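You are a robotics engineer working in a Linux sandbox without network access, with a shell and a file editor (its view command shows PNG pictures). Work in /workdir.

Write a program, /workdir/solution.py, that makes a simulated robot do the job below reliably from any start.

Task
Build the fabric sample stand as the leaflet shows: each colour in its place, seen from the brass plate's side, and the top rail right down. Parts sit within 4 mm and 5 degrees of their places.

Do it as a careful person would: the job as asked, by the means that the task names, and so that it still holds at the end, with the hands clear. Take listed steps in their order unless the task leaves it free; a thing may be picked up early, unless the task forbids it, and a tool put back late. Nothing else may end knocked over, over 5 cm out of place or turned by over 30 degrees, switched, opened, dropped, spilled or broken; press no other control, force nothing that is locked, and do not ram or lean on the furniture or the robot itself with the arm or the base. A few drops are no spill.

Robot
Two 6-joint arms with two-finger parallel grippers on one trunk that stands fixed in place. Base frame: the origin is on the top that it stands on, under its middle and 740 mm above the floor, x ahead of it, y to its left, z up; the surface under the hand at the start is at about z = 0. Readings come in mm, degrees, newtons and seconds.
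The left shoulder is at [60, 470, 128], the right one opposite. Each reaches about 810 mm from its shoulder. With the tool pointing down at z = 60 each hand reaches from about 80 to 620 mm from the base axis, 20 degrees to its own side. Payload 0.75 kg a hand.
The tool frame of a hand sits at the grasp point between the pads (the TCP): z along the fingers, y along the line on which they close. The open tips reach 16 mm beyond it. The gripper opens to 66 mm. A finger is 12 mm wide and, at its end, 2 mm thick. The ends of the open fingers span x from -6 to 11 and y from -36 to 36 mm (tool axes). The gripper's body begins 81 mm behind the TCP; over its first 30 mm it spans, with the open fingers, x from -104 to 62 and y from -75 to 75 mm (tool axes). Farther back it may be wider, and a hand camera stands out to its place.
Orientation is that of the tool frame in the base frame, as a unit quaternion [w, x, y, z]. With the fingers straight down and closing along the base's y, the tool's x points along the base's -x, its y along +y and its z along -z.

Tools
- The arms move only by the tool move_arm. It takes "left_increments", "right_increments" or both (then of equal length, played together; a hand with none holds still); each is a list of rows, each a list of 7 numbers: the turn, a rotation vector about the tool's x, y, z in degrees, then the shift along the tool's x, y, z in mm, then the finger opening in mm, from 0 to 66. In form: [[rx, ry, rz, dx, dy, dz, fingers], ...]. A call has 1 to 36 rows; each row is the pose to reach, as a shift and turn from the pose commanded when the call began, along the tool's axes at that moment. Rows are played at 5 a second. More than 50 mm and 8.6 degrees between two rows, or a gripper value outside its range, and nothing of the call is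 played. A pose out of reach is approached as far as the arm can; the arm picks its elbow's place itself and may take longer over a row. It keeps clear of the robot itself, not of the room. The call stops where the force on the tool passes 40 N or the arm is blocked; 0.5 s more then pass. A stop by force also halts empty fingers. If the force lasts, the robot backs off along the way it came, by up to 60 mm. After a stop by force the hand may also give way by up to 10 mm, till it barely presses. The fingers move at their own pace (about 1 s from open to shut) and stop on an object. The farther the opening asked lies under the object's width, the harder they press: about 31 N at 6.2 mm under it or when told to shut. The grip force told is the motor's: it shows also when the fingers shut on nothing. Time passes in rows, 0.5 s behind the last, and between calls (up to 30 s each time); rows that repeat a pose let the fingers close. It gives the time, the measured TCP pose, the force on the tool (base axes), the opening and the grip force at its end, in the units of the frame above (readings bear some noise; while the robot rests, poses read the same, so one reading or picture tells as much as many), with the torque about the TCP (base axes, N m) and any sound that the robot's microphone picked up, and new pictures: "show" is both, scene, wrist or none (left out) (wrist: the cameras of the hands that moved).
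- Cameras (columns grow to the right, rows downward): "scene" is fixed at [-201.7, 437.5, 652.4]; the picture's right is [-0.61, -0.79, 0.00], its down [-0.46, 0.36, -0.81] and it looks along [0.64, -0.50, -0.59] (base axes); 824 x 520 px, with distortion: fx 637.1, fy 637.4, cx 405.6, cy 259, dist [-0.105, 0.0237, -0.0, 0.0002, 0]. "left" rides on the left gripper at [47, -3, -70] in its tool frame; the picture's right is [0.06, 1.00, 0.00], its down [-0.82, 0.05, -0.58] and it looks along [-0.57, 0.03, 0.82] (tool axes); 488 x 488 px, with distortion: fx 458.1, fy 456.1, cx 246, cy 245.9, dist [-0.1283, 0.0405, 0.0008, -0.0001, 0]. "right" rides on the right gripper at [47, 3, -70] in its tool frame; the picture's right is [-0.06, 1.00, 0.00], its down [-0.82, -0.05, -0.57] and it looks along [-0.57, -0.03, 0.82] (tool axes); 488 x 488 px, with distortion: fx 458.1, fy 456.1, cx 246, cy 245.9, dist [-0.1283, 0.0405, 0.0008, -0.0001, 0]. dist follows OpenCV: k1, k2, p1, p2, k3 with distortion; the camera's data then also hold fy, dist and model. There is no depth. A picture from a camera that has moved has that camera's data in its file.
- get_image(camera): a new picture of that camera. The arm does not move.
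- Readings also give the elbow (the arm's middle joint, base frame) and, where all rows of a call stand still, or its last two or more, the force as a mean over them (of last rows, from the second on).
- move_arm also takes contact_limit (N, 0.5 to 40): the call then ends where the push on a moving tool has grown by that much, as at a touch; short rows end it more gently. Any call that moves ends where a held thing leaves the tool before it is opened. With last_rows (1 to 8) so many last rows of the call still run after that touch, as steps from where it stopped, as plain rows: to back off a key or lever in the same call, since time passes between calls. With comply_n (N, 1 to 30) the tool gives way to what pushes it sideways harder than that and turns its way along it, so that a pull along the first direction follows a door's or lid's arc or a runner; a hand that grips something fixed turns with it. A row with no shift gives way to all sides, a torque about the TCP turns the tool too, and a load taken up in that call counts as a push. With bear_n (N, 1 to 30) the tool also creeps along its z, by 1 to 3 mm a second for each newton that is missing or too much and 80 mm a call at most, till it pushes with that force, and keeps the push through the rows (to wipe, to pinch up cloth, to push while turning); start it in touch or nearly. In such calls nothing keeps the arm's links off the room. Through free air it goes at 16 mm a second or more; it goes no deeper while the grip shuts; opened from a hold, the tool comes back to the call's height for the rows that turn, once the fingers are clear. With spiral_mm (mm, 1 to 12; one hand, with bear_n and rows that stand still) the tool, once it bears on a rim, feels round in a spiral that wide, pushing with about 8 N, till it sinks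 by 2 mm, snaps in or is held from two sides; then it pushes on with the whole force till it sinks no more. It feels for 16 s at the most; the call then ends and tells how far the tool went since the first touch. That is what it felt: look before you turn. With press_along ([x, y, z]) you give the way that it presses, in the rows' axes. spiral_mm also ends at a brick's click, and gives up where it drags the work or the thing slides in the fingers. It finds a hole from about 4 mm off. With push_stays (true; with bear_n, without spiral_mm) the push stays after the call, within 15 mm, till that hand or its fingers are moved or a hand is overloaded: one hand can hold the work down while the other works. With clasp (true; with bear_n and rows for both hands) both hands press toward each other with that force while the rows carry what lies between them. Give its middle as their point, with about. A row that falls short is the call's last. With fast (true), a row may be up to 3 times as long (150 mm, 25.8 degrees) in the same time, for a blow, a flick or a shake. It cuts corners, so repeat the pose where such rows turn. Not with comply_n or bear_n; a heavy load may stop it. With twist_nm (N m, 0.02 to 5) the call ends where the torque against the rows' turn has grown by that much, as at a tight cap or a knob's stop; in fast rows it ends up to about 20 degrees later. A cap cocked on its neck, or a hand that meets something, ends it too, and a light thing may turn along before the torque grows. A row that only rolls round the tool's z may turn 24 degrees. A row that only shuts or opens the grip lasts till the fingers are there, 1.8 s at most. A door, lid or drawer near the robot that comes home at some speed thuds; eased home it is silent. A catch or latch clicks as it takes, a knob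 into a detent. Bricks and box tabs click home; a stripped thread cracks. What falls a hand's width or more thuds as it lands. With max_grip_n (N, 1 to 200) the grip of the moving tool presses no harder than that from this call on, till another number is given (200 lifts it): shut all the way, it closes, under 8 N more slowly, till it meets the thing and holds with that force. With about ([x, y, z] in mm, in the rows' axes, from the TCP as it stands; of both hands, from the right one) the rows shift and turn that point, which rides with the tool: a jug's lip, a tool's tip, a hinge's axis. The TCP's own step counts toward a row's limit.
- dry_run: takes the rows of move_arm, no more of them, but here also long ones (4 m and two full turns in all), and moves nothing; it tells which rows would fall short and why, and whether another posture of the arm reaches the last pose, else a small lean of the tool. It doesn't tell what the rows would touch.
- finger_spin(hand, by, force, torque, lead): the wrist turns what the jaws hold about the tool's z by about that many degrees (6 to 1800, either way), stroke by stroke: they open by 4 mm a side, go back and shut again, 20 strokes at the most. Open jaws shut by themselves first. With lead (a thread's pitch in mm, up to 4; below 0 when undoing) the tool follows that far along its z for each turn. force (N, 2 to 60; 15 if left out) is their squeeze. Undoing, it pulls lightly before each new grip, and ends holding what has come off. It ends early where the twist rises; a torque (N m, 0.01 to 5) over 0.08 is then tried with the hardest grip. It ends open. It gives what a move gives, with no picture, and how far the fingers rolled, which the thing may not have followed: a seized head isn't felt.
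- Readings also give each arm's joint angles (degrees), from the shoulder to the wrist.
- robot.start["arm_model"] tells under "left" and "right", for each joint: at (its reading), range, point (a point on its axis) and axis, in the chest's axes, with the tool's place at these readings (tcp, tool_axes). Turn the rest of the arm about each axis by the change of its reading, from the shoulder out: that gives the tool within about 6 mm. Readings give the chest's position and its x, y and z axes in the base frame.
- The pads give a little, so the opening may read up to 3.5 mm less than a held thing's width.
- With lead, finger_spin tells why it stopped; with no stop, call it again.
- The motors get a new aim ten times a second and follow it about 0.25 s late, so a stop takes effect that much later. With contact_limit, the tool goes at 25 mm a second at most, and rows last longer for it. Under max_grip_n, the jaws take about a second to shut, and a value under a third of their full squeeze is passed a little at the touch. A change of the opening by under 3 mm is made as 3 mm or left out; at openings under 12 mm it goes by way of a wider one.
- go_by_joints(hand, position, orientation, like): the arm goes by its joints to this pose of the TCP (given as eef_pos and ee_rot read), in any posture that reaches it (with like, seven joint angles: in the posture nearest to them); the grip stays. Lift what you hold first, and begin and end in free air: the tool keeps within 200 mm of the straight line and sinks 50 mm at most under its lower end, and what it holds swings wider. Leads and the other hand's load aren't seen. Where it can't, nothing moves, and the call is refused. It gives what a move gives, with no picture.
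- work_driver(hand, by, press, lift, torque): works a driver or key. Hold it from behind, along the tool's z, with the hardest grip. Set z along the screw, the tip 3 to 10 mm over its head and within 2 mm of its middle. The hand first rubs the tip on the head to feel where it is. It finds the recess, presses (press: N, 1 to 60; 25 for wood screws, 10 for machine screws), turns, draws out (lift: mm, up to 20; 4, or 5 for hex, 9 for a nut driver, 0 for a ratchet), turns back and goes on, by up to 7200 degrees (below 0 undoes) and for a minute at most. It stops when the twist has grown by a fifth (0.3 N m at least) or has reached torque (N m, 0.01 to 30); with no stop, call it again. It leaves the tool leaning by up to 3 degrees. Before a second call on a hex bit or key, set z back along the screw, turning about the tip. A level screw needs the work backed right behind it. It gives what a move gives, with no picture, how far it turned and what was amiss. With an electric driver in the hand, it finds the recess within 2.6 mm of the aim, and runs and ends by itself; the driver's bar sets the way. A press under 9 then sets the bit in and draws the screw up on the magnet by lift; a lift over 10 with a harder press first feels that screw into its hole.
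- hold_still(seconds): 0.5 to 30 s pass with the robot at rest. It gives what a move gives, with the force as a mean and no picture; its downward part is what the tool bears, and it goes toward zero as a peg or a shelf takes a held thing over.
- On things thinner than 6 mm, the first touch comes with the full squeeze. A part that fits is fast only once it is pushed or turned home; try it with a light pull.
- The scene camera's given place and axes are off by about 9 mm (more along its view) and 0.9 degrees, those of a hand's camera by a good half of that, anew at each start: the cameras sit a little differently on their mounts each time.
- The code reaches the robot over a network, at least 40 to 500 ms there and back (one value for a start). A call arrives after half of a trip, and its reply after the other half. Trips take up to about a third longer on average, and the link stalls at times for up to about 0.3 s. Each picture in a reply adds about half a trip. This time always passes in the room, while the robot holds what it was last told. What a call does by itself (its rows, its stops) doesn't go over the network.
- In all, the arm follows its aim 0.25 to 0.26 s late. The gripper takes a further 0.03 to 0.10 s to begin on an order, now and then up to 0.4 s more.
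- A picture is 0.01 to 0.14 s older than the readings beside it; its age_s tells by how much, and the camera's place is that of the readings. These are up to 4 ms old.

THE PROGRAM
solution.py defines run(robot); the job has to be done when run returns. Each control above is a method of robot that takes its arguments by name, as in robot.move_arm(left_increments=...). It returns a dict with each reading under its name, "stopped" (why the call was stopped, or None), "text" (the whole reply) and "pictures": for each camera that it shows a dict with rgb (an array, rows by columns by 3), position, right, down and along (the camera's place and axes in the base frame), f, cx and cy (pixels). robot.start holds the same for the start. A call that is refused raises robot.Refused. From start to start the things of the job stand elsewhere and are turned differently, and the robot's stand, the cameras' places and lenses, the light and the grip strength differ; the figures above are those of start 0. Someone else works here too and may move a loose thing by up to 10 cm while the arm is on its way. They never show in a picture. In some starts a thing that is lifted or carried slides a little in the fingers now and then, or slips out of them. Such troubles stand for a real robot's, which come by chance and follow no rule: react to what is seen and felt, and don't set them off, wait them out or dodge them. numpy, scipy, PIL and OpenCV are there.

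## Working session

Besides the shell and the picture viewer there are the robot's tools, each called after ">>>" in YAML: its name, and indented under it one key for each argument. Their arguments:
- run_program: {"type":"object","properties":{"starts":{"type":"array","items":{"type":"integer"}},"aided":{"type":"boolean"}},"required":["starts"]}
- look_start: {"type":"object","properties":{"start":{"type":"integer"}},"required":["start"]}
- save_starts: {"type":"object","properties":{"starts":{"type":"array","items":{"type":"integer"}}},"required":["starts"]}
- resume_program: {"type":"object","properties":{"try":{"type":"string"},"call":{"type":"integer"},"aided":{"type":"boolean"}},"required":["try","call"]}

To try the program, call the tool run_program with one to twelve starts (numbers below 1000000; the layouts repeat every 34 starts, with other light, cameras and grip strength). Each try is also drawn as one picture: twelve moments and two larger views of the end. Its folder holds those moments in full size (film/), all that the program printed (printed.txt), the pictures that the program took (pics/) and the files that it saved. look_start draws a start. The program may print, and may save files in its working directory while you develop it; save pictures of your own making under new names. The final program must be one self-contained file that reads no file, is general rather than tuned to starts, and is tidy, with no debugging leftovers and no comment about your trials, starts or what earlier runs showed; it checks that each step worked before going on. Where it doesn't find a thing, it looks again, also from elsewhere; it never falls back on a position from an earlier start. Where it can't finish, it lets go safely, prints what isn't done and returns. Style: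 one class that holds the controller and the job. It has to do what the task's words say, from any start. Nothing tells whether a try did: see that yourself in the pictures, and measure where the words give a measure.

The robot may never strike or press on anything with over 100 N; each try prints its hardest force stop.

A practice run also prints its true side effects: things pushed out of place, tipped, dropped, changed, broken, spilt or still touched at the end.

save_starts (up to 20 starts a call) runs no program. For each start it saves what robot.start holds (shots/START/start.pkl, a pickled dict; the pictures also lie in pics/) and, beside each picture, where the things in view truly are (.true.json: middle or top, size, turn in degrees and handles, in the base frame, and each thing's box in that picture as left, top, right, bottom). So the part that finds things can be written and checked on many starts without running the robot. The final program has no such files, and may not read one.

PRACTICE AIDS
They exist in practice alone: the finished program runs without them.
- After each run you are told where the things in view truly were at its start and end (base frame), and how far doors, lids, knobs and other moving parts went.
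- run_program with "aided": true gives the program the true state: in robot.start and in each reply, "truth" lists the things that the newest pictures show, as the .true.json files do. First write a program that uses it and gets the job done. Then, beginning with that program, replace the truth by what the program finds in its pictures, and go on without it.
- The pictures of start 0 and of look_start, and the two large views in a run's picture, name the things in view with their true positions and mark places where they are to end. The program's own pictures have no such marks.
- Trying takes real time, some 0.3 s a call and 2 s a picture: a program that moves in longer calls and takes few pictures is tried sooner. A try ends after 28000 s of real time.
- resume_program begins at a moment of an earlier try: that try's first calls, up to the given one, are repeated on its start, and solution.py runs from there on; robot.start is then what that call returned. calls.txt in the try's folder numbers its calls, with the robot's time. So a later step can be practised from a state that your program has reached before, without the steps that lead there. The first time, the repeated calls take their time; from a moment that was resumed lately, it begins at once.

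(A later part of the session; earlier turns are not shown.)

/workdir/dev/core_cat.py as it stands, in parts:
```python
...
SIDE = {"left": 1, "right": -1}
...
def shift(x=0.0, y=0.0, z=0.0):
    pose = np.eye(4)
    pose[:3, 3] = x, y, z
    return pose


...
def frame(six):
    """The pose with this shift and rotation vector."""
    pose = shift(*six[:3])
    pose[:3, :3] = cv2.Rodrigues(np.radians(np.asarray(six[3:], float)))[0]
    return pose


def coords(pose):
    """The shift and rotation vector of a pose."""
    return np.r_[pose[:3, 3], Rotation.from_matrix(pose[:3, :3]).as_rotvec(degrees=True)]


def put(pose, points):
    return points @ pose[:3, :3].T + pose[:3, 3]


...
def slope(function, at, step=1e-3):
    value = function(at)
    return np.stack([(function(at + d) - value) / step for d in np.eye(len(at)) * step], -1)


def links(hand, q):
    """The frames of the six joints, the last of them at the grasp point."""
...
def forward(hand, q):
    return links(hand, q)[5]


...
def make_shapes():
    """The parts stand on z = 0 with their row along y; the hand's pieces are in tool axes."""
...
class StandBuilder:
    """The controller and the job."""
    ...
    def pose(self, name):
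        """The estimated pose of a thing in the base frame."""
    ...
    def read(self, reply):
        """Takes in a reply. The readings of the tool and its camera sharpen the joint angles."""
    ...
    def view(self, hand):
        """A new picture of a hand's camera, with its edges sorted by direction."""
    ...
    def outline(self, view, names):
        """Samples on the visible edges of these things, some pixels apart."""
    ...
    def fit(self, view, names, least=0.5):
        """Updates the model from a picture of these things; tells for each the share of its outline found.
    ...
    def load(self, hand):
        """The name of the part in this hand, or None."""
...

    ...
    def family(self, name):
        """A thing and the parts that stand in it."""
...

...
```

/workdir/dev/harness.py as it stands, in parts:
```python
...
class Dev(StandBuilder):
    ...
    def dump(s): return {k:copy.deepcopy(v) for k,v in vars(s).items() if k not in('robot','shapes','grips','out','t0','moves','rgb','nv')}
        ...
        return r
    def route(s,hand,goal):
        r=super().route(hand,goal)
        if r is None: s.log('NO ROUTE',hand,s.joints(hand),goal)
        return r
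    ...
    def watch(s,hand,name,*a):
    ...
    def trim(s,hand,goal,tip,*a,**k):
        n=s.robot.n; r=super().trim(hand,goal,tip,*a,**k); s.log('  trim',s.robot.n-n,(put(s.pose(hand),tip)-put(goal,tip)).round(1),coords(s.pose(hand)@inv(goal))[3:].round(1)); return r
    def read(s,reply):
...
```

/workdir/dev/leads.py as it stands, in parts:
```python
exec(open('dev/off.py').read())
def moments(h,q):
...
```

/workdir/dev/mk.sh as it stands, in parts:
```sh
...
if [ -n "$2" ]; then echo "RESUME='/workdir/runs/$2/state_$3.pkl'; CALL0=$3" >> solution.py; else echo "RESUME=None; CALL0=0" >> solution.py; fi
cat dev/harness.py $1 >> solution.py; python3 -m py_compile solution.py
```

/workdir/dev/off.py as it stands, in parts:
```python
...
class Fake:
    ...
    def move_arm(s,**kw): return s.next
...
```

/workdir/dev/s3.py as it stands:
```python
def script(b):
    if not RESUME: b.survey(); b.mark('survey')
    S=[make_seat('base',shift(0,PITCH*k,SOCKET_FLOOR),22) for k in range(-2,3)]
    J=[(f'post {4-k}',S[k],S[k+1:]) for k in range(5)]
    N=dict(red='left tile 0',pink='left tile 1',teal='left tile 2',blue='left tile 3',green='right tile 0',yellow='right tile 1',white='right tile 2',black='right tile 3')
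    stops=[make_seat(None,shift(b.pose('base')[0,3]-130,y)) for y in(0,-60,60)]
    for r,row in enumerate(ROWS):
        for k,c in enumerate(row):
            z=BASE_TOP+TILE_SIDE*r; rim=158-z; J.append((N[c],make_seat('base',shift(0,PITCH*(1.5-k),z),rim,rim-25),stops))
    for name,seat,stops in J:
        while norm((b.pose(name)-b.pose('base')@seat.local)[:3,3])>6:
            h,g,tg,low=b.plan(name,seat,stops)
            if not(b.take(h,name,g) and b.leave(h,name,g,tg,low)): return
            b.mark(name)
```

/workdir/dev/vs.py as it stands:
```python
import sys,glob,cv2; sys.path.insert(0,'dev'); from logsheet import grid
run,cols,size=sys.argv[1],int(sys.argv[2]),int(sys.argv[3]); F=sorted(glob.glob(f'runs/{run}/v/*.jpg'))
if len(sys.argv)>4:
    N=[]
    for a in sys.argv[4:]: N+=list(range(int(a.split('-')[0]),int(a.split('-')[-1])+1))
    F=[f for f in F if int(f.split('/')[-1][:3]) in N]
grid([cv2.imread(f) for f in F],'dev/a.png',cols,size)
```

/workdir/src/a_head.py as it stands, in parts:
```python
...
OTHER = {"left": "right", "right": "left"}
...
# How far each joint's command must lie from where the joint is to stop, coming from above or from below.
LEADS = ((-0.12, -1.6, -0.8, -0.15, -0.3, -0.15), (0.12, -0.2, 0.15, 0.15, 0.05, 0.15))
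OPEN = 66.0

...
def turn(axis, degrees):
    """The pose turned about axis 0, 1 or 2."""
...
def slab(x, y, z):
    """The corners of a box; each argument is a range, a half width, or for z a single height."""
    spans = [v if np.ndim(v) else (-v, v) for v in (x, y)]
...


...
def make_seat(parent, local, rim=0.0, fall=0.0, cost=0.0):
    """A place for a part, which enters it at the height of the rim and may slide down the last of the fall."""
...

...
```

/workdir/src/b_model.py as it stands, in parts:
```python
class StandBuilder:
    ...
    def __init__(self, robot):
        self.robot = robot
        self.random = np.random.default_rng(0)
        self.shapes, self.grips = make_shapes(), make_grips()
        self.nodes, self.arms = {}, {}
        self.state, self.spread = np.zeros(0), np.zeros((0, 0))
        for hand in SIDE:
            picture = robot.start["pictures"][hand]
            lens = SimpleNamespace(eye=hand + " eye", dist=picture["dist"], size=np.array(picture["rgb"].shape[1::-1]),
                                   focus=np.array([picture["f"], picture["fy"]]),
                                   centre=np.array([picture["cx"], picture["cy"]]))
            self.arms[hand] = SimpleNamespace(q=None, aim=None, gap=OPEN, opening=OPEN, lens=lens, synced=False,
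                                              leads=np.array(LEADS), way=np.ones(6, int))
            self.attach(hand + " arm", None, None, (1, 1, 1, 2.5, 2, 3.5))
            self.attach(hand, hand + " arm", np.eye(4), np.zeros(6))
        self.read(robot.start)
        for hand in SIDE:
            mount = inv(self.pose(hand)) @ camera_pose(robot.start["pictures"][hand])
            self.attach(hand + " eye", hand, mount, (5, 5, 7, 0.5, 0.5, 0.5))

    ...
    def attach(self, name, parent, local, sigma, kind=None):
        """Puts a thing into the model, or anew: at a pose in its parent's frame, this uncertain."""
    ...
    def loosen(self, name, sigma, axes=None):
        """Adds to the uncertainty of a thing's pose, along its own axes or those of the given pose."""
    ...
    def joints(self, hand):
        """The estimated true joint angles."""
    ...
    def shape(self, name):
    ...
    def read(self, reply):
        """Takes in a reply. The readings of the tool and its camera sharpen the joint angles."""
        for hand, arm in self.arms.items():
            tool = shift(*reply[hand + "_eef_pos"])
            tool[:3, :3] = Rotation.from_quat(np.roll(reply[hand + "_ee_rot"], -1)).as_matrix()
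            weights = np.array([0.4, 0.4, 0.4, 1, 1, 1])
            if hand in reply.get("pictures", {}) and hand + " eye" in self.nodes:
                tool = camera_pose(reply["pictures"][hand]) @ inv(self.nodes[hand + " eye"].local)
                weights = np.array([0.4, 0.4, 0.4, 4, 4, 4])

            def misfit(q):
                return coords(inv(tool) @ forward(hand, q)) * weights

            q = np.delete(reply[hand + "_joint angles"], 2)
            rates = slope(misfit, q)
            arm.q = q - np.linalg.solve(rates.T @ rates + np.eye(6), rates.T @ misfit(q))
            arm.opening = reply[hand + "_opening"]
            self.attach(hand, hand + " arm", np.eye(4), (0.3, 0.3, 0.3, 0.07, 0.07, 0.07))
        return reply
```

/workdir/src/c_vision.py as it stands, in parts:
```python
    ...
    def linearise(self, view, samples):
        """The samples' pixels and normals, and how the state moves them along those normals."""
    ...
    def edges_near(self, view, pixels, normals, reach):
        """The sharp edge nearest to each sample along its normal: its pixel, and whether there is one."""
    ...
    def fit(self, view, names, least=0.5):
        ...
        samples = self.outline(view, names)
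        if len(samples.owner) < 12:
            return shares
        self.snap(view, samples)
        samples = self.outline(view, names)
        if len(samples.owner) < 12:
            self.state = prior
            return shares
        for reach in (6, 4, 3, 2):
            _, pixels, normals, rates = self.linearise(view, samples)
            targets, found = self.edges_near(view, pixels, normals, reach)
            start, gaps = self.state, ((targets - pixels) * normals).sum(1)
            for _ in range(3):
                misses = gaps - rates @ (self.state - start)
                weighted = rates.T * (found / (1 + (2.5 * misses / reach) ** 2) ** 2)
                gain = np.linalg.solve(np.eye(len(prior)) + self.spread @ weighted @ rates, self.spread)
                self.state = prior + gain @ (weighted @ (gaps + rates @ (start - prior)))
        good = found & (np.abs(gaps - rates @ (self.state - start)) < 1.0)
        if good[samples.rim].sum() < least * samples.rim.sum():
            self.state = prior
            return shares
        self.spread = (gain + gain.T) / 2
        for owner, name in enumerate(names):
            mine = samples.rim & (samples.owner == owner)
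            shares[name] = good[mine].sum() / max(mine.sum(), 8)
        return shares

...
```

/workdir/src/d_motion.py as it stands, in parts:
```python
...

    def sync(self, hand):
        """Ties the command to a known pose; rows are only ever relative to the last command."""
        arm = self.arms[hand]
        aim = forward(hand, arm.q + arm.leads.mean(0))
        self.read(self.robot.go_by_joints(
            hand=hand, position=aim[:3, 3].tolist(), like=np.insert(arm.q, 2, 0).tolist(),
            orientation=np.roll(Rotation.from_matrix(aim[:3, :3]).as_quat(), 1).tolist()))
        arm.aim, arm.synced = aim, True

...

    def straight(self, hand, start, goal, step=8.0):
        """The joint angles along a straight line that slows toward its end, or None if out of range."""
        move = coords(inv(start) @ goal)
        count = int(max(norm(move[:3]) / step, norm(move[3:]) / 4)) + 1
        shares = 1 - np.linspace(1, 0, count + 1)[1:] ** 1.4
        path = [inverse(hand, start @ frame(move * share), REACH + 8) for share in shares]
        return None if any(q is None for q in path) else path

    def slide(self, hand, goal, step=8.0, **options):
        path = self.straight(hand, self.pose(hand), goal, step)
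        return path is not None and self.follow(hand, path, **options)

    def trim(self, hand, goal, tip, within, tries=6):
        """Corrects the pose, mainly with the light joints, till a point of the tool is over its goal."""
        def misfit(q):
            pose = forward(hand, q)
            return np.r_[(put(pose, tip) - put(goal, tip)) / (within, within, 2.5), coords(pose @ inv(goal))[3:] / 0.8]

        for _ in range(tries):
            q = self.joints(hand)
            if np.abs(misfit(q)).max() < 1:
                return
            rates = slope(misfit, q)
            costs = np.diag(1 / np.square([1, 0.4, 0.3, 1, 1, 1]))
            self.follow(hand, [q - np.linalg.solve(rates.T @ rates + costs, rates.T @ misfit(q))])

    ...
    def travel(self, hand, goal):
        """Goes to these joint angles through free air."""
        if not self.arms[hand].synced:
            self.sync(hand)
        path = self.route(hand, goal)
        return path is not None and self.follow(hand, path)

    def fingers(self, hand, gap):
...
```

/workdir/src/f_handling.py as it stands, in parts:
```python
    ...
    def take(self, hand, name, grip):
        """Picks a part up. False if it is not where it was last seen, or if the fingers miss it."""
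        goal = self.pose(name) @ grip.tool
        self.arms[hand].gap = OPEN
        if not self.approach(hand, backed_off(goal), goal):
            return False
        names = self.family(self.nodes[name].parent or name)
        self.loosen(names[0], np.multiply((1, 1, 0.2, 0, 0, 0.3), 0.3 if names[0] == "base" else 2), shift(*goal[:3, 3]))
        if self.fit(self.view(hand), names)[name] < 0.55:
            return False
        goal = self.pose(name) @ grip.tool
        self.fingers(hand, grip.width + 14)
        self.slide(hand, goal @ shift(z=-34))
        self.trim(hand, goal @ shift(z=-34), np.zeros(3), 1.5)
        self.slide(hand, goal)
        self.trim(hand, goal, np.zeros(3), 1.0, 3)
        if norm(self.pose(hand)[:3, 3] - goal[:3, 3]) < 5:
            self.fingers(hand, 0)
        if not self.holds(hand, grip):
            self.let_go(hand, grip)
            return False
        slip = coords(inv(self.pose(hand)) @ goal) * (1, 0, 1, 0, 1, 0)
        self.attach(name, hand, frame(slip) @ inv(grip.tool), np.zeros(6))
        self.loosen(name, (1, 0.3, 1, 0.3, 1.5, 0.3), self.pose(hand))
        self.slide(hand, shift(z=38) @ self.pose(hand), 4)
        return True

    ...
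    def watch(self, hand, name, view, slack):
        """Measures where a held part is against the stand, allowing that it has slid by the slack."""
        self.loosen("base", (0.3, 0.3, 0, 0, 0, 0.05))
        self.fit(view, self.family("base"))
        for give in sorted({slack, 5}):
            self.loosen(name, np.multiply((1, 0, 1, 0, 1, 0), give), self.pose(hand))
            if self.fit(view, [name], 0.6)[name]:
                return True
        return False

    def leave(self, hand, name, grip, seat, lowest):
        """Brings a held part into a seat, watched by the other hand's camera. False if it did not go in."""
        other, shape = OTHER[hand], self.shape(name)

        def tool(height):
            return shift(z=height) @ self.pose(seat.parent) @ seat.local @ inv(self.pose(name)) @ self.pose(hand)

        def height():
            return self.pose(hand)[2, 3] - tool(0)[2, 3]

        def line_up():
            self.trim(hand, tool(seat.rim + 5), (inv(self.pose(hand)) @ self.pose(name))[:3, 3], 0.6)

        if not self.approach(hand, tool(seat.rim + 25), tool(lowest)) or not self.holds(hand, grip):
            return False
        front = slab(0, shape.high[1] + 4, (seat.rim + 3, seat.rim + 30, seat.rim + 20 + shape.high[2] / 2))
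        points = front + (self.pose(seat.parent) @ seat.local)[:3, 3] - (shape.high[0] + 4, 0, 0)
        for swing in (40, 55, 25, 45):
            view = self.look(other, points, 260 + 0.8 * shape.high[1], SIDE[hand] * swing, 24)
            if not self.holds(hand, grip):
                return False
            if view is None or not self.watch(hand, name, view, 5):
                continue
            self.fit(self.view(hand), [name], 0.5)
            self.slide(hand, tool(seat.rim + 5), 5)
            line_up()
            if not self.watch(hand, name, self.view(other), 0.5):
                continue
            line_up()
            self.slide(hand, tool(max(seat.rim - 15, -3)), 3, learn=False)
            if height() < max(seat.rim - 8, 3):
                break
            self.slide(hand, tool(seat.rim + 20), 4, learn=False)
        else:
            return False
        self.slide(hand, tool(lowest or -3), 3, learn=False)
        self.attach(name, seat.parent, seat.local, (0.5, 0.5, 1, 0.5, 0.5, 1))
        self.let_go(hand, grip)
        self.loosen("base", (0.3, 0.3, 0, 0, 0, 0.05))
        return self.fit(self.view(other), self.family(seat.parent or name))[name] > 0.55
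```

```bash
cd /workdir && cat > dev/ba1.py <<'EOF'
# per-view camera pose against the base (and racks), for testing arm models
exec(open('dev/off.py').read())
out=[]
for run in sys.argv[2:]:
  for f in sorted(glob.glob(f'runs/{run}/v/*.pkl')):
    hand,rep,D=pickle.load(open(f,'rb'))
    b=StandBuilder.__new__(StandBuilder); b.shapes=make_shapes() if not 'SH' in globals() else SH; SH=b.shapes; vars(b).update(D); b.robot=Fake(None); b.robot.next=rep
    v=b.view(hand)
    for root in('base','post rack','left rack','right rack'):
        if root not in b.nodes or b.pose(root)[2,3]<-100: continue
        names=b.family(root); S=b.outline(v,names)
        if len(S.owner)<100: continue
        st,sp=b.state.copy(),b.spread.copy()
        b.spread=np.zeros_like(sp); e=b.nodes[hand+' eye'].slot; P0=np.diag(np.square([5,5,5,1,1,1.])); b.spread[e,e]=P0
        r=b.fit(v,names)
        if r[root]>0.6:
            out.append(dict(f=f,hand=hand,root=root,q=b.arms[hand].q.copy(),way=b.arms[hand].way.copy(),load=b.load(hand),Z=inv(b.pose(root))@b.pose(hand+' eye'),C=b.spread[e,e].copy(),mount=b.nodes[hand+' eye'].local,P=b.pose(root),n=len(S.owner)))
        b.state,b.spread=st,sp
pickle.dump(out,open(sys.argv[1],'wb')); print(len(out))
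EOF
python3 dev/ba1.py dev/ba_3.pkl 012_start3 015_start3
cat > dev/ba2.py <<'EOF'
exec(open('dev/off.py').read())
from scipy.optimize import least_squares
V=pickle.load(open(sys.argv[1],'rb')); V=[v for v in V if v['root']=='base']
def moments(h,q):
    F=links(h,q); S,E,W,T=F[1][:3,3],F[2][:3,3],F[4][:3,3],F[5][:3,3]; C=W+(T-W)*0.45
    g=np.array([0,0,-1.]); t=lambda p,o,ax:np.cross(p-o,g)@ax/300
    s=-SIDE[h]
    return np.array([0,0.8*t(E,S,F[1][:3,1])*0.5+0.6*t(W,S,F[1][:3,1])*0.4+0.4*t(C,S,F[1][:3,1]),0.3*t(W,E,F[2][:3,1])+0.7*t(C,E,F[2][:3,1]),3*t(C,W,s*F[3][:3,2]),3*t(C,W,F[4][:3,1]),0])
for v in V: v['m']=moments(v['hand'],v['q']); v['L']=inv(np.linalg.cholesky(v['C']+np.diag(np.square([.3,.3,.3,.05,.05,.05]))))
P0=V[5]['P']
def res(x,use,raw=False):
    B=P0@frame(x[:6]); R=[]
    for v in V:
        p=x[6:].reshape(2,-1)[int(v['hand']=='right')]; q=v['q']+p[:6]+use[0]*p[12:18]*v['m']+use[1]*p[18:24]*(2*v['way']-1)+use[3]*p[30:36]*v['q']/100
        M=frame(use[2]*p[24:30]); sh=shift(60,470*SIDE[v['hand']],128)
        E=sh@M@inv(sh)@forward(v['hand'],q)@v['mount']@frame(p[6:12]); d=coords(inv(B@v['Z'])@E)
        if raw:
            t=put(inv(v['Z']),np.array([0,0,60.])); t=np.array([0,0,norm(t)]); R.append(put(frame(d),t)-t)
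        else: R.append(v['L']@d)
    if raw: return np.array(R)
    sig=np.r_[30,30,1,.1,.1,5,np.tile(np.r_[1,1,1,3,3,4,5,5,7,.5,.5,.5,[1]*6,[.3]*6,3,3,3,.3,.3,.3,[1]*6],2)]
    return np.r_[np.ravel(R),x/sig]
for use in((0,0,0,0),(1,0,0,0),(0,1,0,0),(0,0,1,0),(0,0,0,1),(1,1,0,0)):
    s=least_squares(res,np.zeros(6+72),args=(use,),loss='soft_l1',f_scale=2,max_nfev=8); R=res(s.x,use,True); p=s.x[6:].reshape(2,-1)
    print(use,'cost',round(s.cost,1),'rms',np.sqrt((R**2).mean(0)),'max',np.abs(R).max(0),len(V))
    for k in range(4):
        if use[k]: print('   ',p[:,12+6*k:18+6*k].round(2).tolist())
EOF
python3 dev/ba2.py dev/ba_3.pkl
```

```text
97
(0, 0, 0, 0) cost 1052.5 rms [1.49 1.43 3.22] max [6.21 5.23 9.86] 68
(1, 0, 0, 0) cost 2345.3 rms [4.49 1.96 4.68] max [13.82  5.76 17.68] 68
    [[0.0, -0.3, -0.16, 0.19, 0.02, 0.0], [-0.0, -0.1, -0.16, 0.26, -0.04, 0.0]]
(0, 1, 0, 0) cost 1065.6 rms [1.67 1.59 3.65] max [ 5.36  5.36 10.4 ] 68
    [[-0.05, 0.03, 0.05, -0.02, -0.09, -0.01], [-0.03, -0.01, 0.0, -0.05, 0.01, -0.04]]
(0, 0, 1, 0) cost 1009.8 rms [1.3  1.32 3.55] max [ 4.16  3.82 10.4 ] 68
    [[-0.1, 0.5, 0.02, -0.15, -0.61, -0.13], [0.02, -0.26, 0.04, 0.22, 0.43, 0.03]]
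(0, 0, 0, 1) cost 2298.1 rms [2.84 1.52 4.06] max [13.09  4.15 12.66] 68
    [[0.96, -0.17, 0.04, -0.21, -0.58, 0.17], [0.2, -0.0, 0.01, -0.43, -0.28, 0.08]]
(1, 1, 0, 0) cost 2750.2 rms [4.61 2.61 4.58] max [15.9   6.89 17.26] 68
    [[0.0, -0.34, -0.14, 0.17, 0.01, 0.0], [0.0, -0.07, -0.14, 0.25, -0.02, -0.0]]
    [[-0.06, 0.02, -0.12, -0.07, 0.16, 0.12], [-0.05, -0.01, -0.06, -0.12, -0.05, -0.1]]
```

```bash
cd /workdir && python3 - <<'EOF'
s=open('dev/ba2.py').read()
s=s[:s.index('for use in((0')]+'''def gn(use):
    x=np.zeros(78); n=len(V)*6
    for it in range(5):
        r=res(x,use); J=slope(lambda y:res(y,use),x); w=np.ones(len(r))
        if it>1: w[:n]=np.repeat(1/(1+(r[:n].reshape(-1,6)**2).sum(1)/25),6)
        x=x-np.linalg.solve((J.T*w)@J,(J.T*w)@r)
    return x,res(x,use)
for use in((0,0,0,0),(1,0,0,0),(0,1,0,0),(0,0,1,0),(0,0,0,1),(1,1,0,0)):
    x,r=gn(use); R=res(x,use,True); p=x[6:].reshape(2,-1); c=(r[:len(V)*6].reshape(-1,6)**2).sum(1)
    print(use,'cost',np.median(c).round(1),c.mean().round(1),'rms',np.sqrt((R**2).mean(0)),'max',np.abs(R).max(0),len(V))
    for k in range(4):
        if use[k]: print('   ',p[:,12+6*k:18+6*k].round(2).tolist())
    if len(sys.argv)>2 and use==(1,0,0,0):
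        print(p[:,:12],x[:6])
        for v,e,k in zip(V,R,c): print(v['f'][5:8],v['f'][-7:-4],v['hand'][0],v['load'],v['q'].round(),e.round(1),k.round(),v['n'])
'''
open('dev/ba2.py','w').write(s)
EOF
python3 dev/ba2.py dev/ba_3.pkl 1
```

```text
(0, 0, 0, 0) cost 11.3 15.3 rms [0.71 0.72 1.59] max [3.36 2.47 6.53] 68
(1, 0, 0, 0) cost 11.0 14.7 rms [0.68 0.66 1.56] max [3.41 2.65 6.32] 68
    [[0.0, -0.04, -0.29, 0.15, 0.13, 0.0], [0.0, -0.12, -0.52, 0.27, 0.27, 0.0]]
[[ 0.15  0.37 -0.34  0.62 -1.83 -5.41 -1.04 -1.77 -8.37  0.18 -0.03  0.1 ]
 [-0.36 -0.26  0.46  0.03 -1.12  1.32  1.65  3.03 -0.67  0.44  0.28  0.21]] [ 2.61 -0.82  0.14 -0.05 -0.05 -0.46]
012 002 r None [ 65.   6.  61.  -1. 114.  -2.] [ 0.3 -0.8 -0.1] 4.0 156
012 003 r None [ 65.  -0.  76.  -1. 101.  -2.] [ 0.5 -0.4 -0.2] 4.0 169
012 004 r None [ 78.   2.  94. -17.  80.  17.] [-0.1 -0.4  2.5] 35.0 236
012 005 r None [ 46.  20.  66.  18. 107.   0.] [-0.2  0.3 -0.3] 14.0 168
012 006 r None [ 63. -14. 113.   1.  61. -11.] [ 0.1 -0.4  0.6] 11.0 164
012 007 r None [ 69.  -5. 105.   3.  54.  99.] [0.6 0.9 0.3] 16.0 219
012 008 r None [  76.   -4.   94.  -31.   71. -102.] [ 0.1 -0.4 -0.6] 4.0 150
012 009 r None [ 43. -41. 109.  -0. 111.  -5.] [0.8 1.  5.7] 15.0 108
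012 012 l None [ 80.  27.  62. -17. 103.  33.] [-3.4  0.4  6.3] 158.0 234
012 013 l None [ 46.  22.  66.  18. 108.   6.] [-0.6 -0.4 -0.6] 7.0 181
012 014 l None [ 73. -15. 117. -14.  57.  25.] [-0.9 -0.3  1.8] 23.0 197
012 015 l None [ 68.  -4. 105.   3.  54. 106.] [-0.8 -1.2 -0.6] 38.0 209
012 016 l None [ 76.  -3.  95. -32.  71. -94.] [ 1.3  0.6 -1.7] 26.0 141
012 017 l None [ 44. -40. 109.  -1. 111.   2.] [-0.9  1.1  2.9] 5.0 108
015 002 r None [ 92. -39. 146. -39.  55.  66.] [ 0.1  0.7 -0.3] 13.0 167
015 004 r None [ 93. -39. 146. -39.  55.  66.] [ 0.3  0.5 -0.3] 11.0 161
015 005 r None [ 93. -39. 146. -39.  55.  66.] [ 0.3  0.6 -0.5] 20.0 314
015 006 l None [ -2.  16.  84.  34.  88. -96.] [-1.3 -2.7  2.5] 37.0 149
015 007 r None [ 92. -23. 136. -41.  50.  69.] [ 0.1  0.4 -0.8] 8.0 334
015 009 r None [ 92. -23. 135. -41.  50.  69.] [ 0.   0.3 -0.7] 12.0 318
015 010 r None [ 92. -23. 135. -41.  50.  70.] [-0.2  0.1 -0.3] 5.0 461
015 011 l None [ 15.  15.  78.  14.  87. -76.] [-1.4 -0.4  3.3] 20.0 191
015 012 r None [ 87. -13. 126. -37.  43.  62.] [-0.  -0.  -0.7] 6.0 350
015 014 r None [ 87. -13. 126. -37.  43.  61.] [ 0.   0.1 -0.4] 5.0 338
015 015 r None [ 87. -13. 126. -37.  43.  61.] [-0.1  0.1 -0.4] 4.0 486
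015 016 l None [ 21.  17.  75.  14.  86. -70.] [-1.2 -0.2  1.4] 15.0 197
015 017 r None [ 81.  -2. 120. -47.  33.  46.] [ 0.   0.5 -0.5] 8.0 308
015 018 l post 1 [ 57.  12.  83.   8.  75. -30.] [-0.4  0.7  0.9] 14.0 129
015 019 r None [ 81.  -2. 120. -47.  33.  46.] [-0.3  0.2 -0.2] 5.0 305
015 020 r None [ 81.  -2. 119. -47.  32.  46.] [-0.1  0.1 -0. ] 3.0 470
015 021 l None [ 27.  20.  70.  13.  87. -64.] [-1.5 -1.8  1.8] 21.0 210
015 022 r None [ 79.   6. 102. -21.  40.  26.] [-0.3  0.4  0.7] 15.0 342
015 023 l post 0 [ 51.   1.  98.  10.  71. -38.] [0.1 0.4 0.2] 15.0 131
015 024 r None [ 79.   6. 102. -21.  40.  26.] [-0.2  0.2  0.6] 11.0 331
015 025 r None [ 79.   6. 102. -21.  40.  26.] [-0.1  0.1  1. ] 40.0 487
015 026 r None [ 37. -30. 147.  16.  37. -33.] [-0.6 -0.4 -0.8] 7.0 341
015 027 l None [ 91. -36. 121. -32.  72.  58.] [-1.  -1.   3.6] 29.0 526
015 029 l None [ 91. -36. 121. -32.  72.  58.] [ 0.  -0.6  0.7] 3.0 522
015 030 l None [ 67. -42. 125.  -9.  62.  16.] [ 0.7 -0.1  0.6] 4.0 560
015 032 l None [ 67. -42. 125.  -9.  62.  16.] [ 0.8 -0.2  0.7] 6.0 546
015 033 l None [ 67. -43. 125.  -9.  62.  16.] [ 0.7  0.2 -0.4] 3.0 559
015 034 l None [ 39.  -6. 120.   9.  62. -55.] [-0.6  0.4  0. ] 9.0 214
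015 035 r None [ 88. -18. 112. -32.  58.  41.] [-0.  -0.5  1. ] 6.0 449
015 036 l left tile 2 [ 60.  22.  60.   4.  91. -24.] [-0.1 -0.2  0.1] 11.0 113
015 037 r None [ 88. -18. 112. -32.  58.  41.] [-0.1 -0.5  0.8] 6.0 439
015 038 r None [ 88. -18. 112. -33.  58.  41.] [ 0.  -0.3  0.9] 4.0 441
015 039 l None [ 35. -29. 147.  33.  53. -74.] [ 0.5  0.8 -0.8] 9.0 249
015 040 r None [ 93. -23. 113. -34.  68.  55.] [ 0.3 -0.1 -1. ] 12.0 507
015 042 r None [ 93. -24. 113. -34.  69.  55.] [ 0.3 -0.3 -0.5] 7.0 492
015 043 r None [ 93. -24. 114. -34.  69.  55.] [ 0.1  0.  -1. ] 11.0 489
015 045 l None [ 79. -11. 103. -19.  50.  25.] [-0.   0.2 -0.6] 7.0 256
015 046 r right tile 3 [ 58.  16.  70.  -0.  97. -33.] [-0.2  0.7  0.1] 17.0 174
015 047 l None [ 79. -11. 103. -19.  50.  25.] [-0.1 -0.1 -0.3] 5.0 234
015 048 l None [ 79. -11. 103. -19.  50.  25.] [ 0.1  0.1 -0.2] 5.0 224
015 049 l None [ 35.   0. 112.   9.  64. -59.] [-0.8  0.3  1.3] 15.0 337
015 050 r None [76. -2. 87. -5. 63. 27.] [ 0.3 -0.8  0.7] 9.0 365
015 051 l left tile 3 [ 55.  10.  79.   5.  86. -30.] [-0.2  0.2  0.2] 13.0 162
015 052 r None [76. -2. 87. -5. 63. 27.] [-0.1 -0.6  1. ] 7.0 341
015 053 r None [76. -2. 87. -5. 63. 27.] [-0.6 -1.3  2. ] 16.0 342
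015 059 r None [ 55. -19. 131.   1.  58.  -5.] [-0.5  1.5  2.8] 36.0 496
015 060 l None [ 82. -17. 111. -23.  52.  54.] [-0.3 -0.3  0.1] 6.0 444
015 061 r right tile 0 [ 60.  22.  60.   5.  91. -30.] [0.5 0.8 1.5] 19.0 116
015 062 l None [ 82. -17. 111. -23.  52.  54.] [-0.3 -0.  -0.1] 5.0 433
015 063 l None [ 82. -17. 111. -23.  52.  54.] [-0.2 -0.3  0.9] 12.0 436
015 064 l None [  19.  -18.  144.   48.   57. -100.] [ 0.3  0.2 -0.5] 11.0 420
015 065 r None [ 94. -36. 122. -33.  73.  53.] [ 0.2  0.3 -1. ] 12.0 462
015 067 r None [ 95. -37. 122. -33.  73.  53.] [ 0.4  0.6 -0.9] 18.0 458
015 068 r None [ 95. -37. 122. -33.  73.  53.] [ 0.2  0.5 -1.2] 14.0 457
(0, 1, 0, 0) cost 9.7 15.0 rms [0.71 0.67 1.6 ] max [3.3  2.2  6.52] 68
    [[0.02, 0.04, 0.04, 0.03, 0.04, 0.05], [0.01, -0.01, 0.01, 0.0, 0.01, -0.03]]
(0, 0, 1, 0) cost 10.7 14.5 rms [0.7  0.62 1.55] max [3.16 1.86 6.69] 68
    [[-0.26, -0.55, -0.61, 0.04, -0.12, -0.01], [0.23, 0.56, -0.4, -0.05, 0.29, -0.03]]
(0, 0, 0, 1) cost 10.1 13.9 rms [0.61 0.61 1.51] max [3.31 1.95 6.58] 68
    [[0.11, 0.38, 0.54, -0.0, 0.27, 0.2], [-0.07, -0.18, -0.0, -0.43, 0.04, 0.05]]
(1, 1, 0, 0) cost 9.8 14.3 rms [0.68 0.63 1.56] max [3.3  2.53 6.33] 68
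    [[0.0, -0.03, -0.27, 0.21, 0.22, 0.0], [0.0, -0.11, -0.69, 0.32, 0.36, 0.0]]
    [[0.02, 0.04, 0.04, 0.04, 0.05, 0.05], [-0.0, 0.0, 0.01, 0.02, 0.02, -0.02]]
```

```bash
cd /workdir && python3 dev/vs.py 015_start3 4 440 1 2 3 13 26 27 28 29 33 36 46 66
```

```text
(no output)
```

View /workdir/dev/a.png

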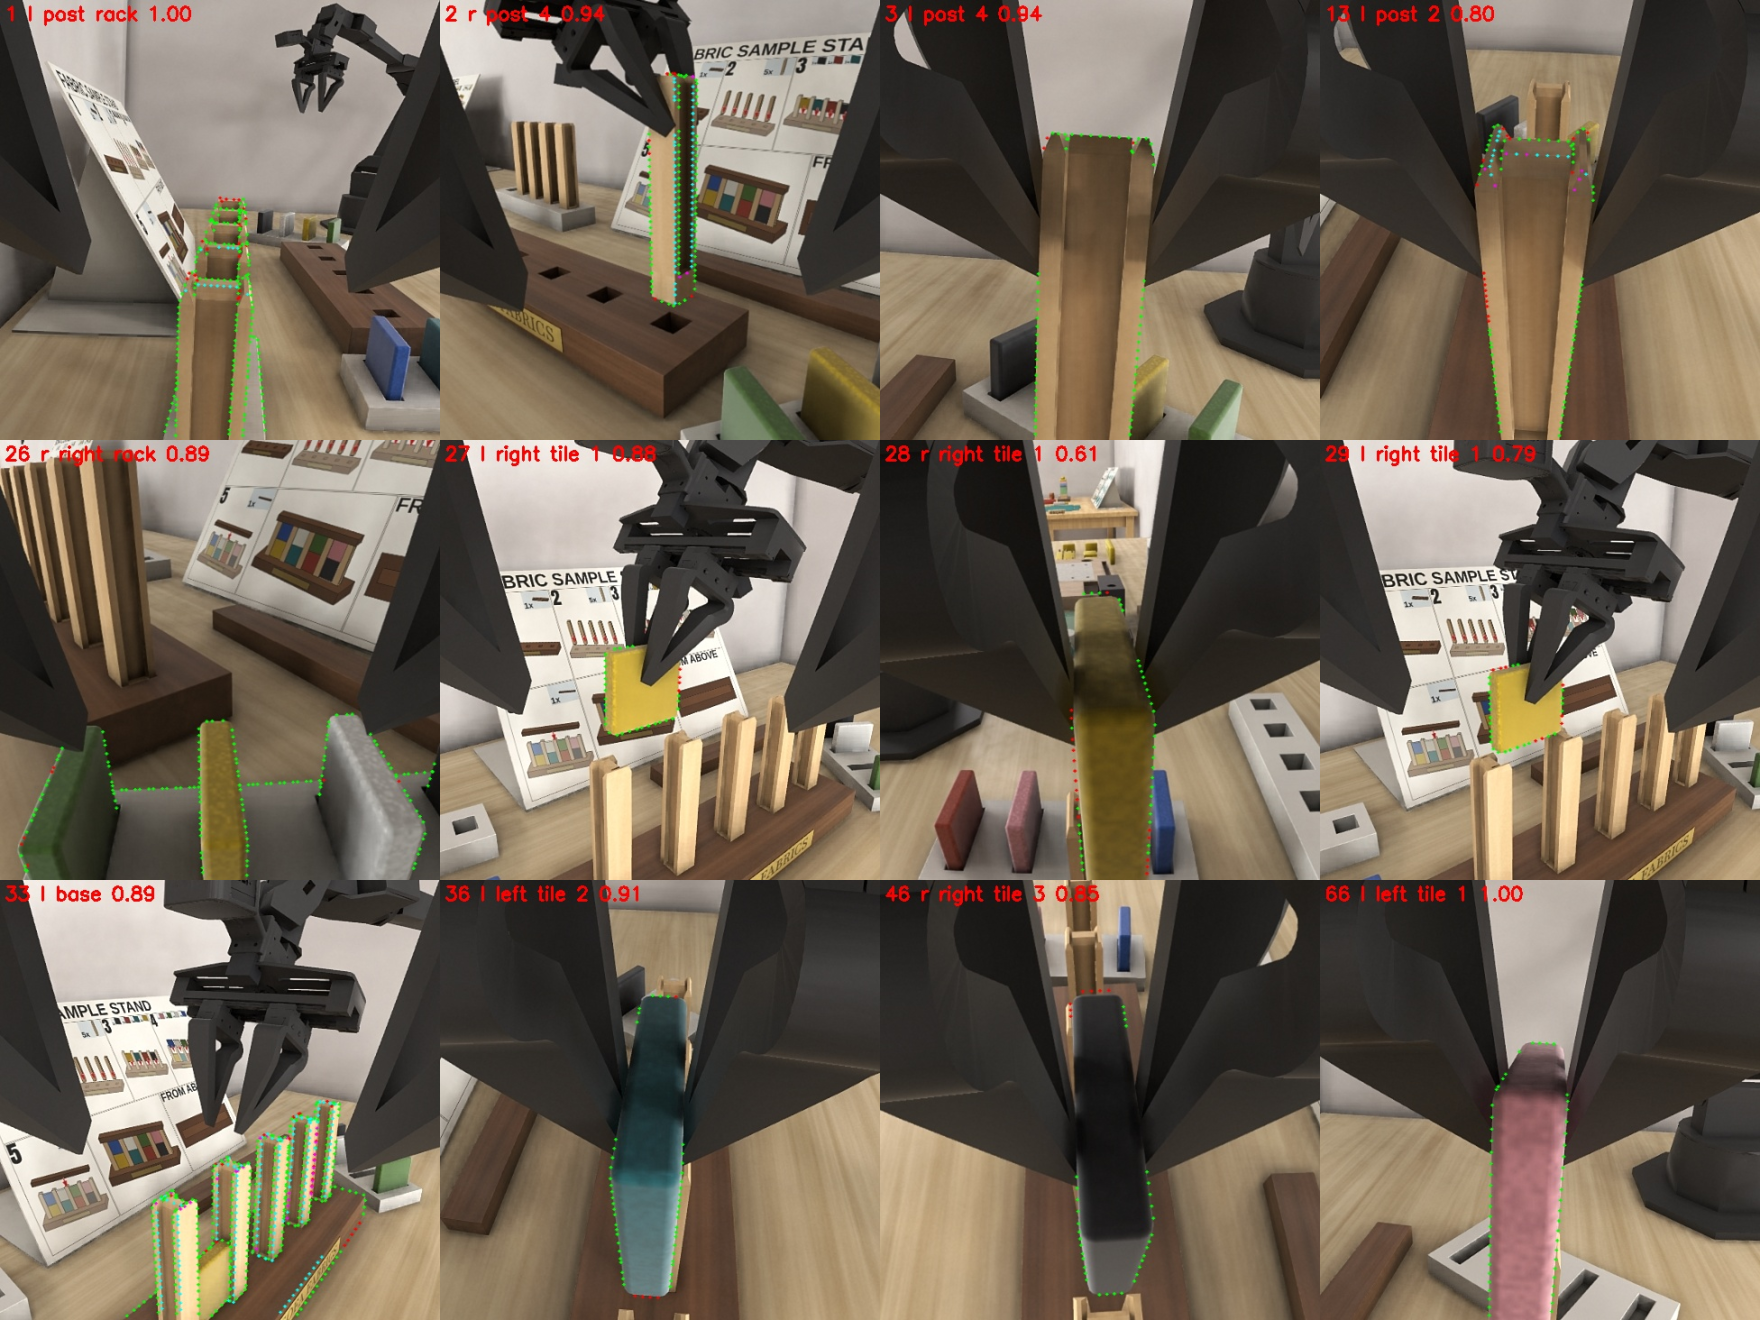

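```bash
cd /workdir && python3 - <<'EOF'
def sub(p,a,b):
    s=open(p).read(); assert s.count(a)==1,(p,a,s.count(a)); open(p,'w').write(s.replace(a,b))
sub('src/a_head.py','''LEADS = ((-0.12, -1.6, -0.8, -0.15, -0.3, -0.15), (0.12, -0.2, 0.15, 0.15, 0.05, 0.15))
''','''# The shoulder's lead also grows with the lever of the arm's weight.
LEADS = np.array([(-0.12, -0.6, -0.8, -0.15, -0.3, -0.15), (0.1, 0.25, 0.1, 0.2, 0.08, 0.15)])
LEVER_LEADS = np.array([(0, -1.65, 0, 0, 0, 0), (0, -0.35, 0, 0, 0, 0)])
''')
sub('src/b_model.py','leads=np.array(LEADS), way','leads=LEADS.copy(), way')
sub('src/b_model.py','''            self.attach(hand, hand + " arm", np.eye(4), np.zeros(6))
''','''            self.attach(hand + " posture", hand + " arm", np.eye(4), np.zeros(6))
            self.attach(hand, hand + " posture", np.eye(4), np.zeros(6))
''')
sub('src/b_model.py','''            self.attach(hand, hand + " arm", np.eye(4), (0.3, 0.3, 0.3, 0.07, 0.07, 0.07))
''','''            self.attach(hand, hand + " posture", np.eye(4), (0.15, 0.15, 0.15, 0.04, 0.04, 0.04))
''')
s=open('src/c_vision.py').read()
a=s.index('        for reach in (6, 4, 3, 2):'); b=s.index('        if good[samples.rim].sum()')
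s=s[:a]+'''        for reach in (6, 4, 3, 2):
            points, pixels, normals, rates = self.linearise(view, samples)
            targets, found = self.edges_near(view, pixels, normals, reach + 1)
            noise = np.hypot(1, 0.25 * view.focus[0] / norm(points - self.pose(view.eye)[:3, 3], axis=1))
            start, gaps, rates = self.state, ((targets - pixels) * normals).sum(1) / noise, rates / noise[:, None]
            for _ in range(3):
                misses = gaps - rates @ (self.state - start)
                weighted = rates.T * (found / (1 + (2.5 * misses / reach) ** 2) ** 2)
                gain = np.linalg.solve(np.eye(len(prior)) + self.spread @ weighted @ rates, self.spread)
                self.state = prior + gain @ (weighted @ (gaps + rates @ (start - prior)))
        good = found & (np.abs(gaps - rates @ (self.state - start)) < 0.9)
'''+s[b:]
s=s.replace("reach + 1)\n            noise","reach)\n            noise")
open('src/c_vision.py','w').write(s)

s=open('src/d_motion.py').read()
a=s.index('    def sync(self'); b=s.index('    def straight(')
s=s[:a]+'''    def leads(self, hand, q):
        """How far the command must lie from these joint angles, for the ways that the joints now turn."""
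        arm = self.arms[hand]
        lever = math.sin(math.radians(q[1] + 11)) + 0.6 * math.sin(math.radians(q[1] + q[2]))
        return (arm.leads + lever * LEVER_LEADS)[arm.way, np.arange(6)]

    def sync(self, hand):
        """Ties the command to a known pose; rows are only ever relative to the last command."""
        arm = self.arms[hand]
        aim = forward(hand, arm.q + self.leads(hand, arm.q))
        self.read(self.robot.go_by_joints(
            hand=hand, position=aim[:3, 3].tolist(), like=np.insert(arm.q, 2, 0).tolist(),
            orientation=np.roll(Rotation.from_matrix(aim[:3, :3]).as_quat(), 1).tolist()))
        arm.aim, arm.synced = aim, True

    def follow(self, hand, path, learn=True, **options):
        """Runs through these true joint angles, leading each joint by its friction. False if stopped."""
        arm, each = self.arms[hand], np.arange(6)
        before = arm.q
        path = np.array([*path, path[-1]]) - (self.joints(hand) - before)
        moved = np.abs(path - before) > 0.04
        arm.way = np.where(moved.any(0), path[moved.argmax(0), each] > before, arm.way)
        turned, aims, longest = before.copy(), [arm.aim], 8
        for q in [before, *path]:
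            moved = np.abs(q - turned) > 0.04
            arm.way[moved], turned[moved] = (q > turned)[moved], q[moved]
            start, step = aims[-1], coords(inv(aims[-1]) @ forward(hand, q + self.leads(hand, q)))
            count, longest = int(max(norm(step[:3]) / longest, norm(step[3:]) / 8.3)) + 1, 48
            aims += [start @ frame(step * (k + 1) / count) for k in range(count)]
        for first in range(1, len(aims), 36):
            batch = aims[first:first + 36]
            rows = [[*np.roll(coords(inv(arm.aim) @ aim), 3).tolist(), arm.gap] for aim in batch]
            reply = self.read(self.robot.move_arm(**{hand + "_increments": rows}, **options))
            arm.aim = batch[-1]
            if reply["stopped"] or "reach" in reply["text"]:
                arm.aim, arm.synced = forward(hand, arm.q + self.leads(hand, arm.q)), False
                return False
        if learn:
            miss = (q - arm.q).clip(-0.8, 0.8)
            miss *= (np.abs(arm.q - before) > 0.1) | (miss * (2 * arm.way - 1) > 0)
            arm.leads[arm.way, each] += miss * (0.4, 0.5, 0.4, 0.4, 0.4, 0.4)
            arm.leads[1 - arm.way, each] += miss * (0.3, 0.0, 0.1, 0.35, 0.3, 0.3)
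            arm.leads = LEADS + (arm.leads - LEADS).clip(-1, 1)
        return True

'''+s[b:]
a=s.index('    def trim(self'); b=s.index('    def route(')
s=s[:a]+'''    def trim(self, hand, goal, tips, within, tries=5):
        """Corrects the pose, mainly with the light joints, till these points of the tool are over their goals."""
        def misfit(q):
            pose = forward(hand, q) @ settled
            return np.r_[((put(pose, tips) - put(goal, tips)) / (within, within, 2.5)).ravel(), coords(pose @ inv(goal))[3:]]

        settled = inv(self.pose(hand + " arm")) @ self.pose(hand)
        for _ in range(tries):
            q = self.joints(hand)
            if np.abs(misfit(q)).max() < 1:
                return
            rates = slope(misfit, q)
            costs = np.diag(1 / np.square([1, 0.4, 0.3, 1, 1, 1]))
            self.follow(hand, [q - np.linalg.solve(rates.T @ rates + costs, rates.T @ misfit(q))])

'''+s[b:]
s=s.replace('''        path = self.straight(hand, self.pose(hand), goal, step)
''','''        start = self.pose(hand + " arm")
        path = self.straight(hand, start, goal @ inv(self.pose(hand)) @ start, step)
''')
s=s.replace('''        path = self.route(hand, goal)
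        return path''','''        path = self.route(hand, goal)
        self.attach(hand + " posture", hand + " arm", np.eye(4), (0.4, 0.4, 0.4, 0.1, 0.1, 0.1))
        return path''')
open('src/d_motion.py','w').write(s)

p='src/f_handling.py'
sub(p,'''        self.loosen("base", (0.3, 0.3, 0, 0, 0, 0.05))
        self.fit(view, self.family("base"))
''','''        self.fit(view, self.family("base"))
''')
sub(p,'''        self.loosen("base", (0.3, 0.3, 0, 0, 0, 0.05))
        return self.fit''','''        return self.fit''')
sub(p,'''        self.loosen(names[0], np.multiply((1, 1, 0.2, 0, 0, 0.3), 0.3 if names[0] == "base" else 2), shift(*goal[:3, 3]))
''','''        self.loosen(names[0], np.multiply((1, 1, 0, 0, 0, 0.3), 0.1 if names[0] == "base" else 2), shift(*goal[:3, 3]))
''')
sub(p,'''(inv(self.pose(hand)) @ self.pose(name))[:3, 3], 0.6)''','''put(inv(self.pose(hand)) @ self.pose(name), ends), 0.7)''')
sub(p,'''        other, shape = OTHER[hand], self.shape(name)
''','''        other, shape = OTHER[hand], self.shape(name)
        ends = np.outer((-0.9, 0.9), (0, shape.high[1], 0))
''')
sub(p,'''            if view is None or not self.watch(hand, name, view, 5):
                continue
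            self.fit(self.view(hand), [name], 0.5)
''','''            if view is None or not self.watch(hand, name, view, 5):
                continue
''')
sub(p,'''        front = slab(0,''','''        self.fit(self.view(hand), [name], 0.6)
        front = slab(0,''')
sub(p,'''tool(max(seat.rim - 15, -3)), 3, learn=False)
            if height() < max(seat.rim - 8, 3):''','''tool(max(seat.rim - 14, -4)), 3, learn=False)
            if height() < max(seat.rim - 6, 3):''')
sub('dev/harness.py',"(put(s.pose(hand),tip)-put(goal,tip)).round(1)","(put(s.pose(hand),tip)-put(goal,tip)).round(1).ravel()")
sub('dev/s3.py',"    for name,seat,stops in J:","    J.append(('rail',make_seat('base',shift(z=148),10),[]))\n    for name,seat,stops in J:")
EOF
dev/mk.sh dev/s3.py
```

```text
(no output)
```

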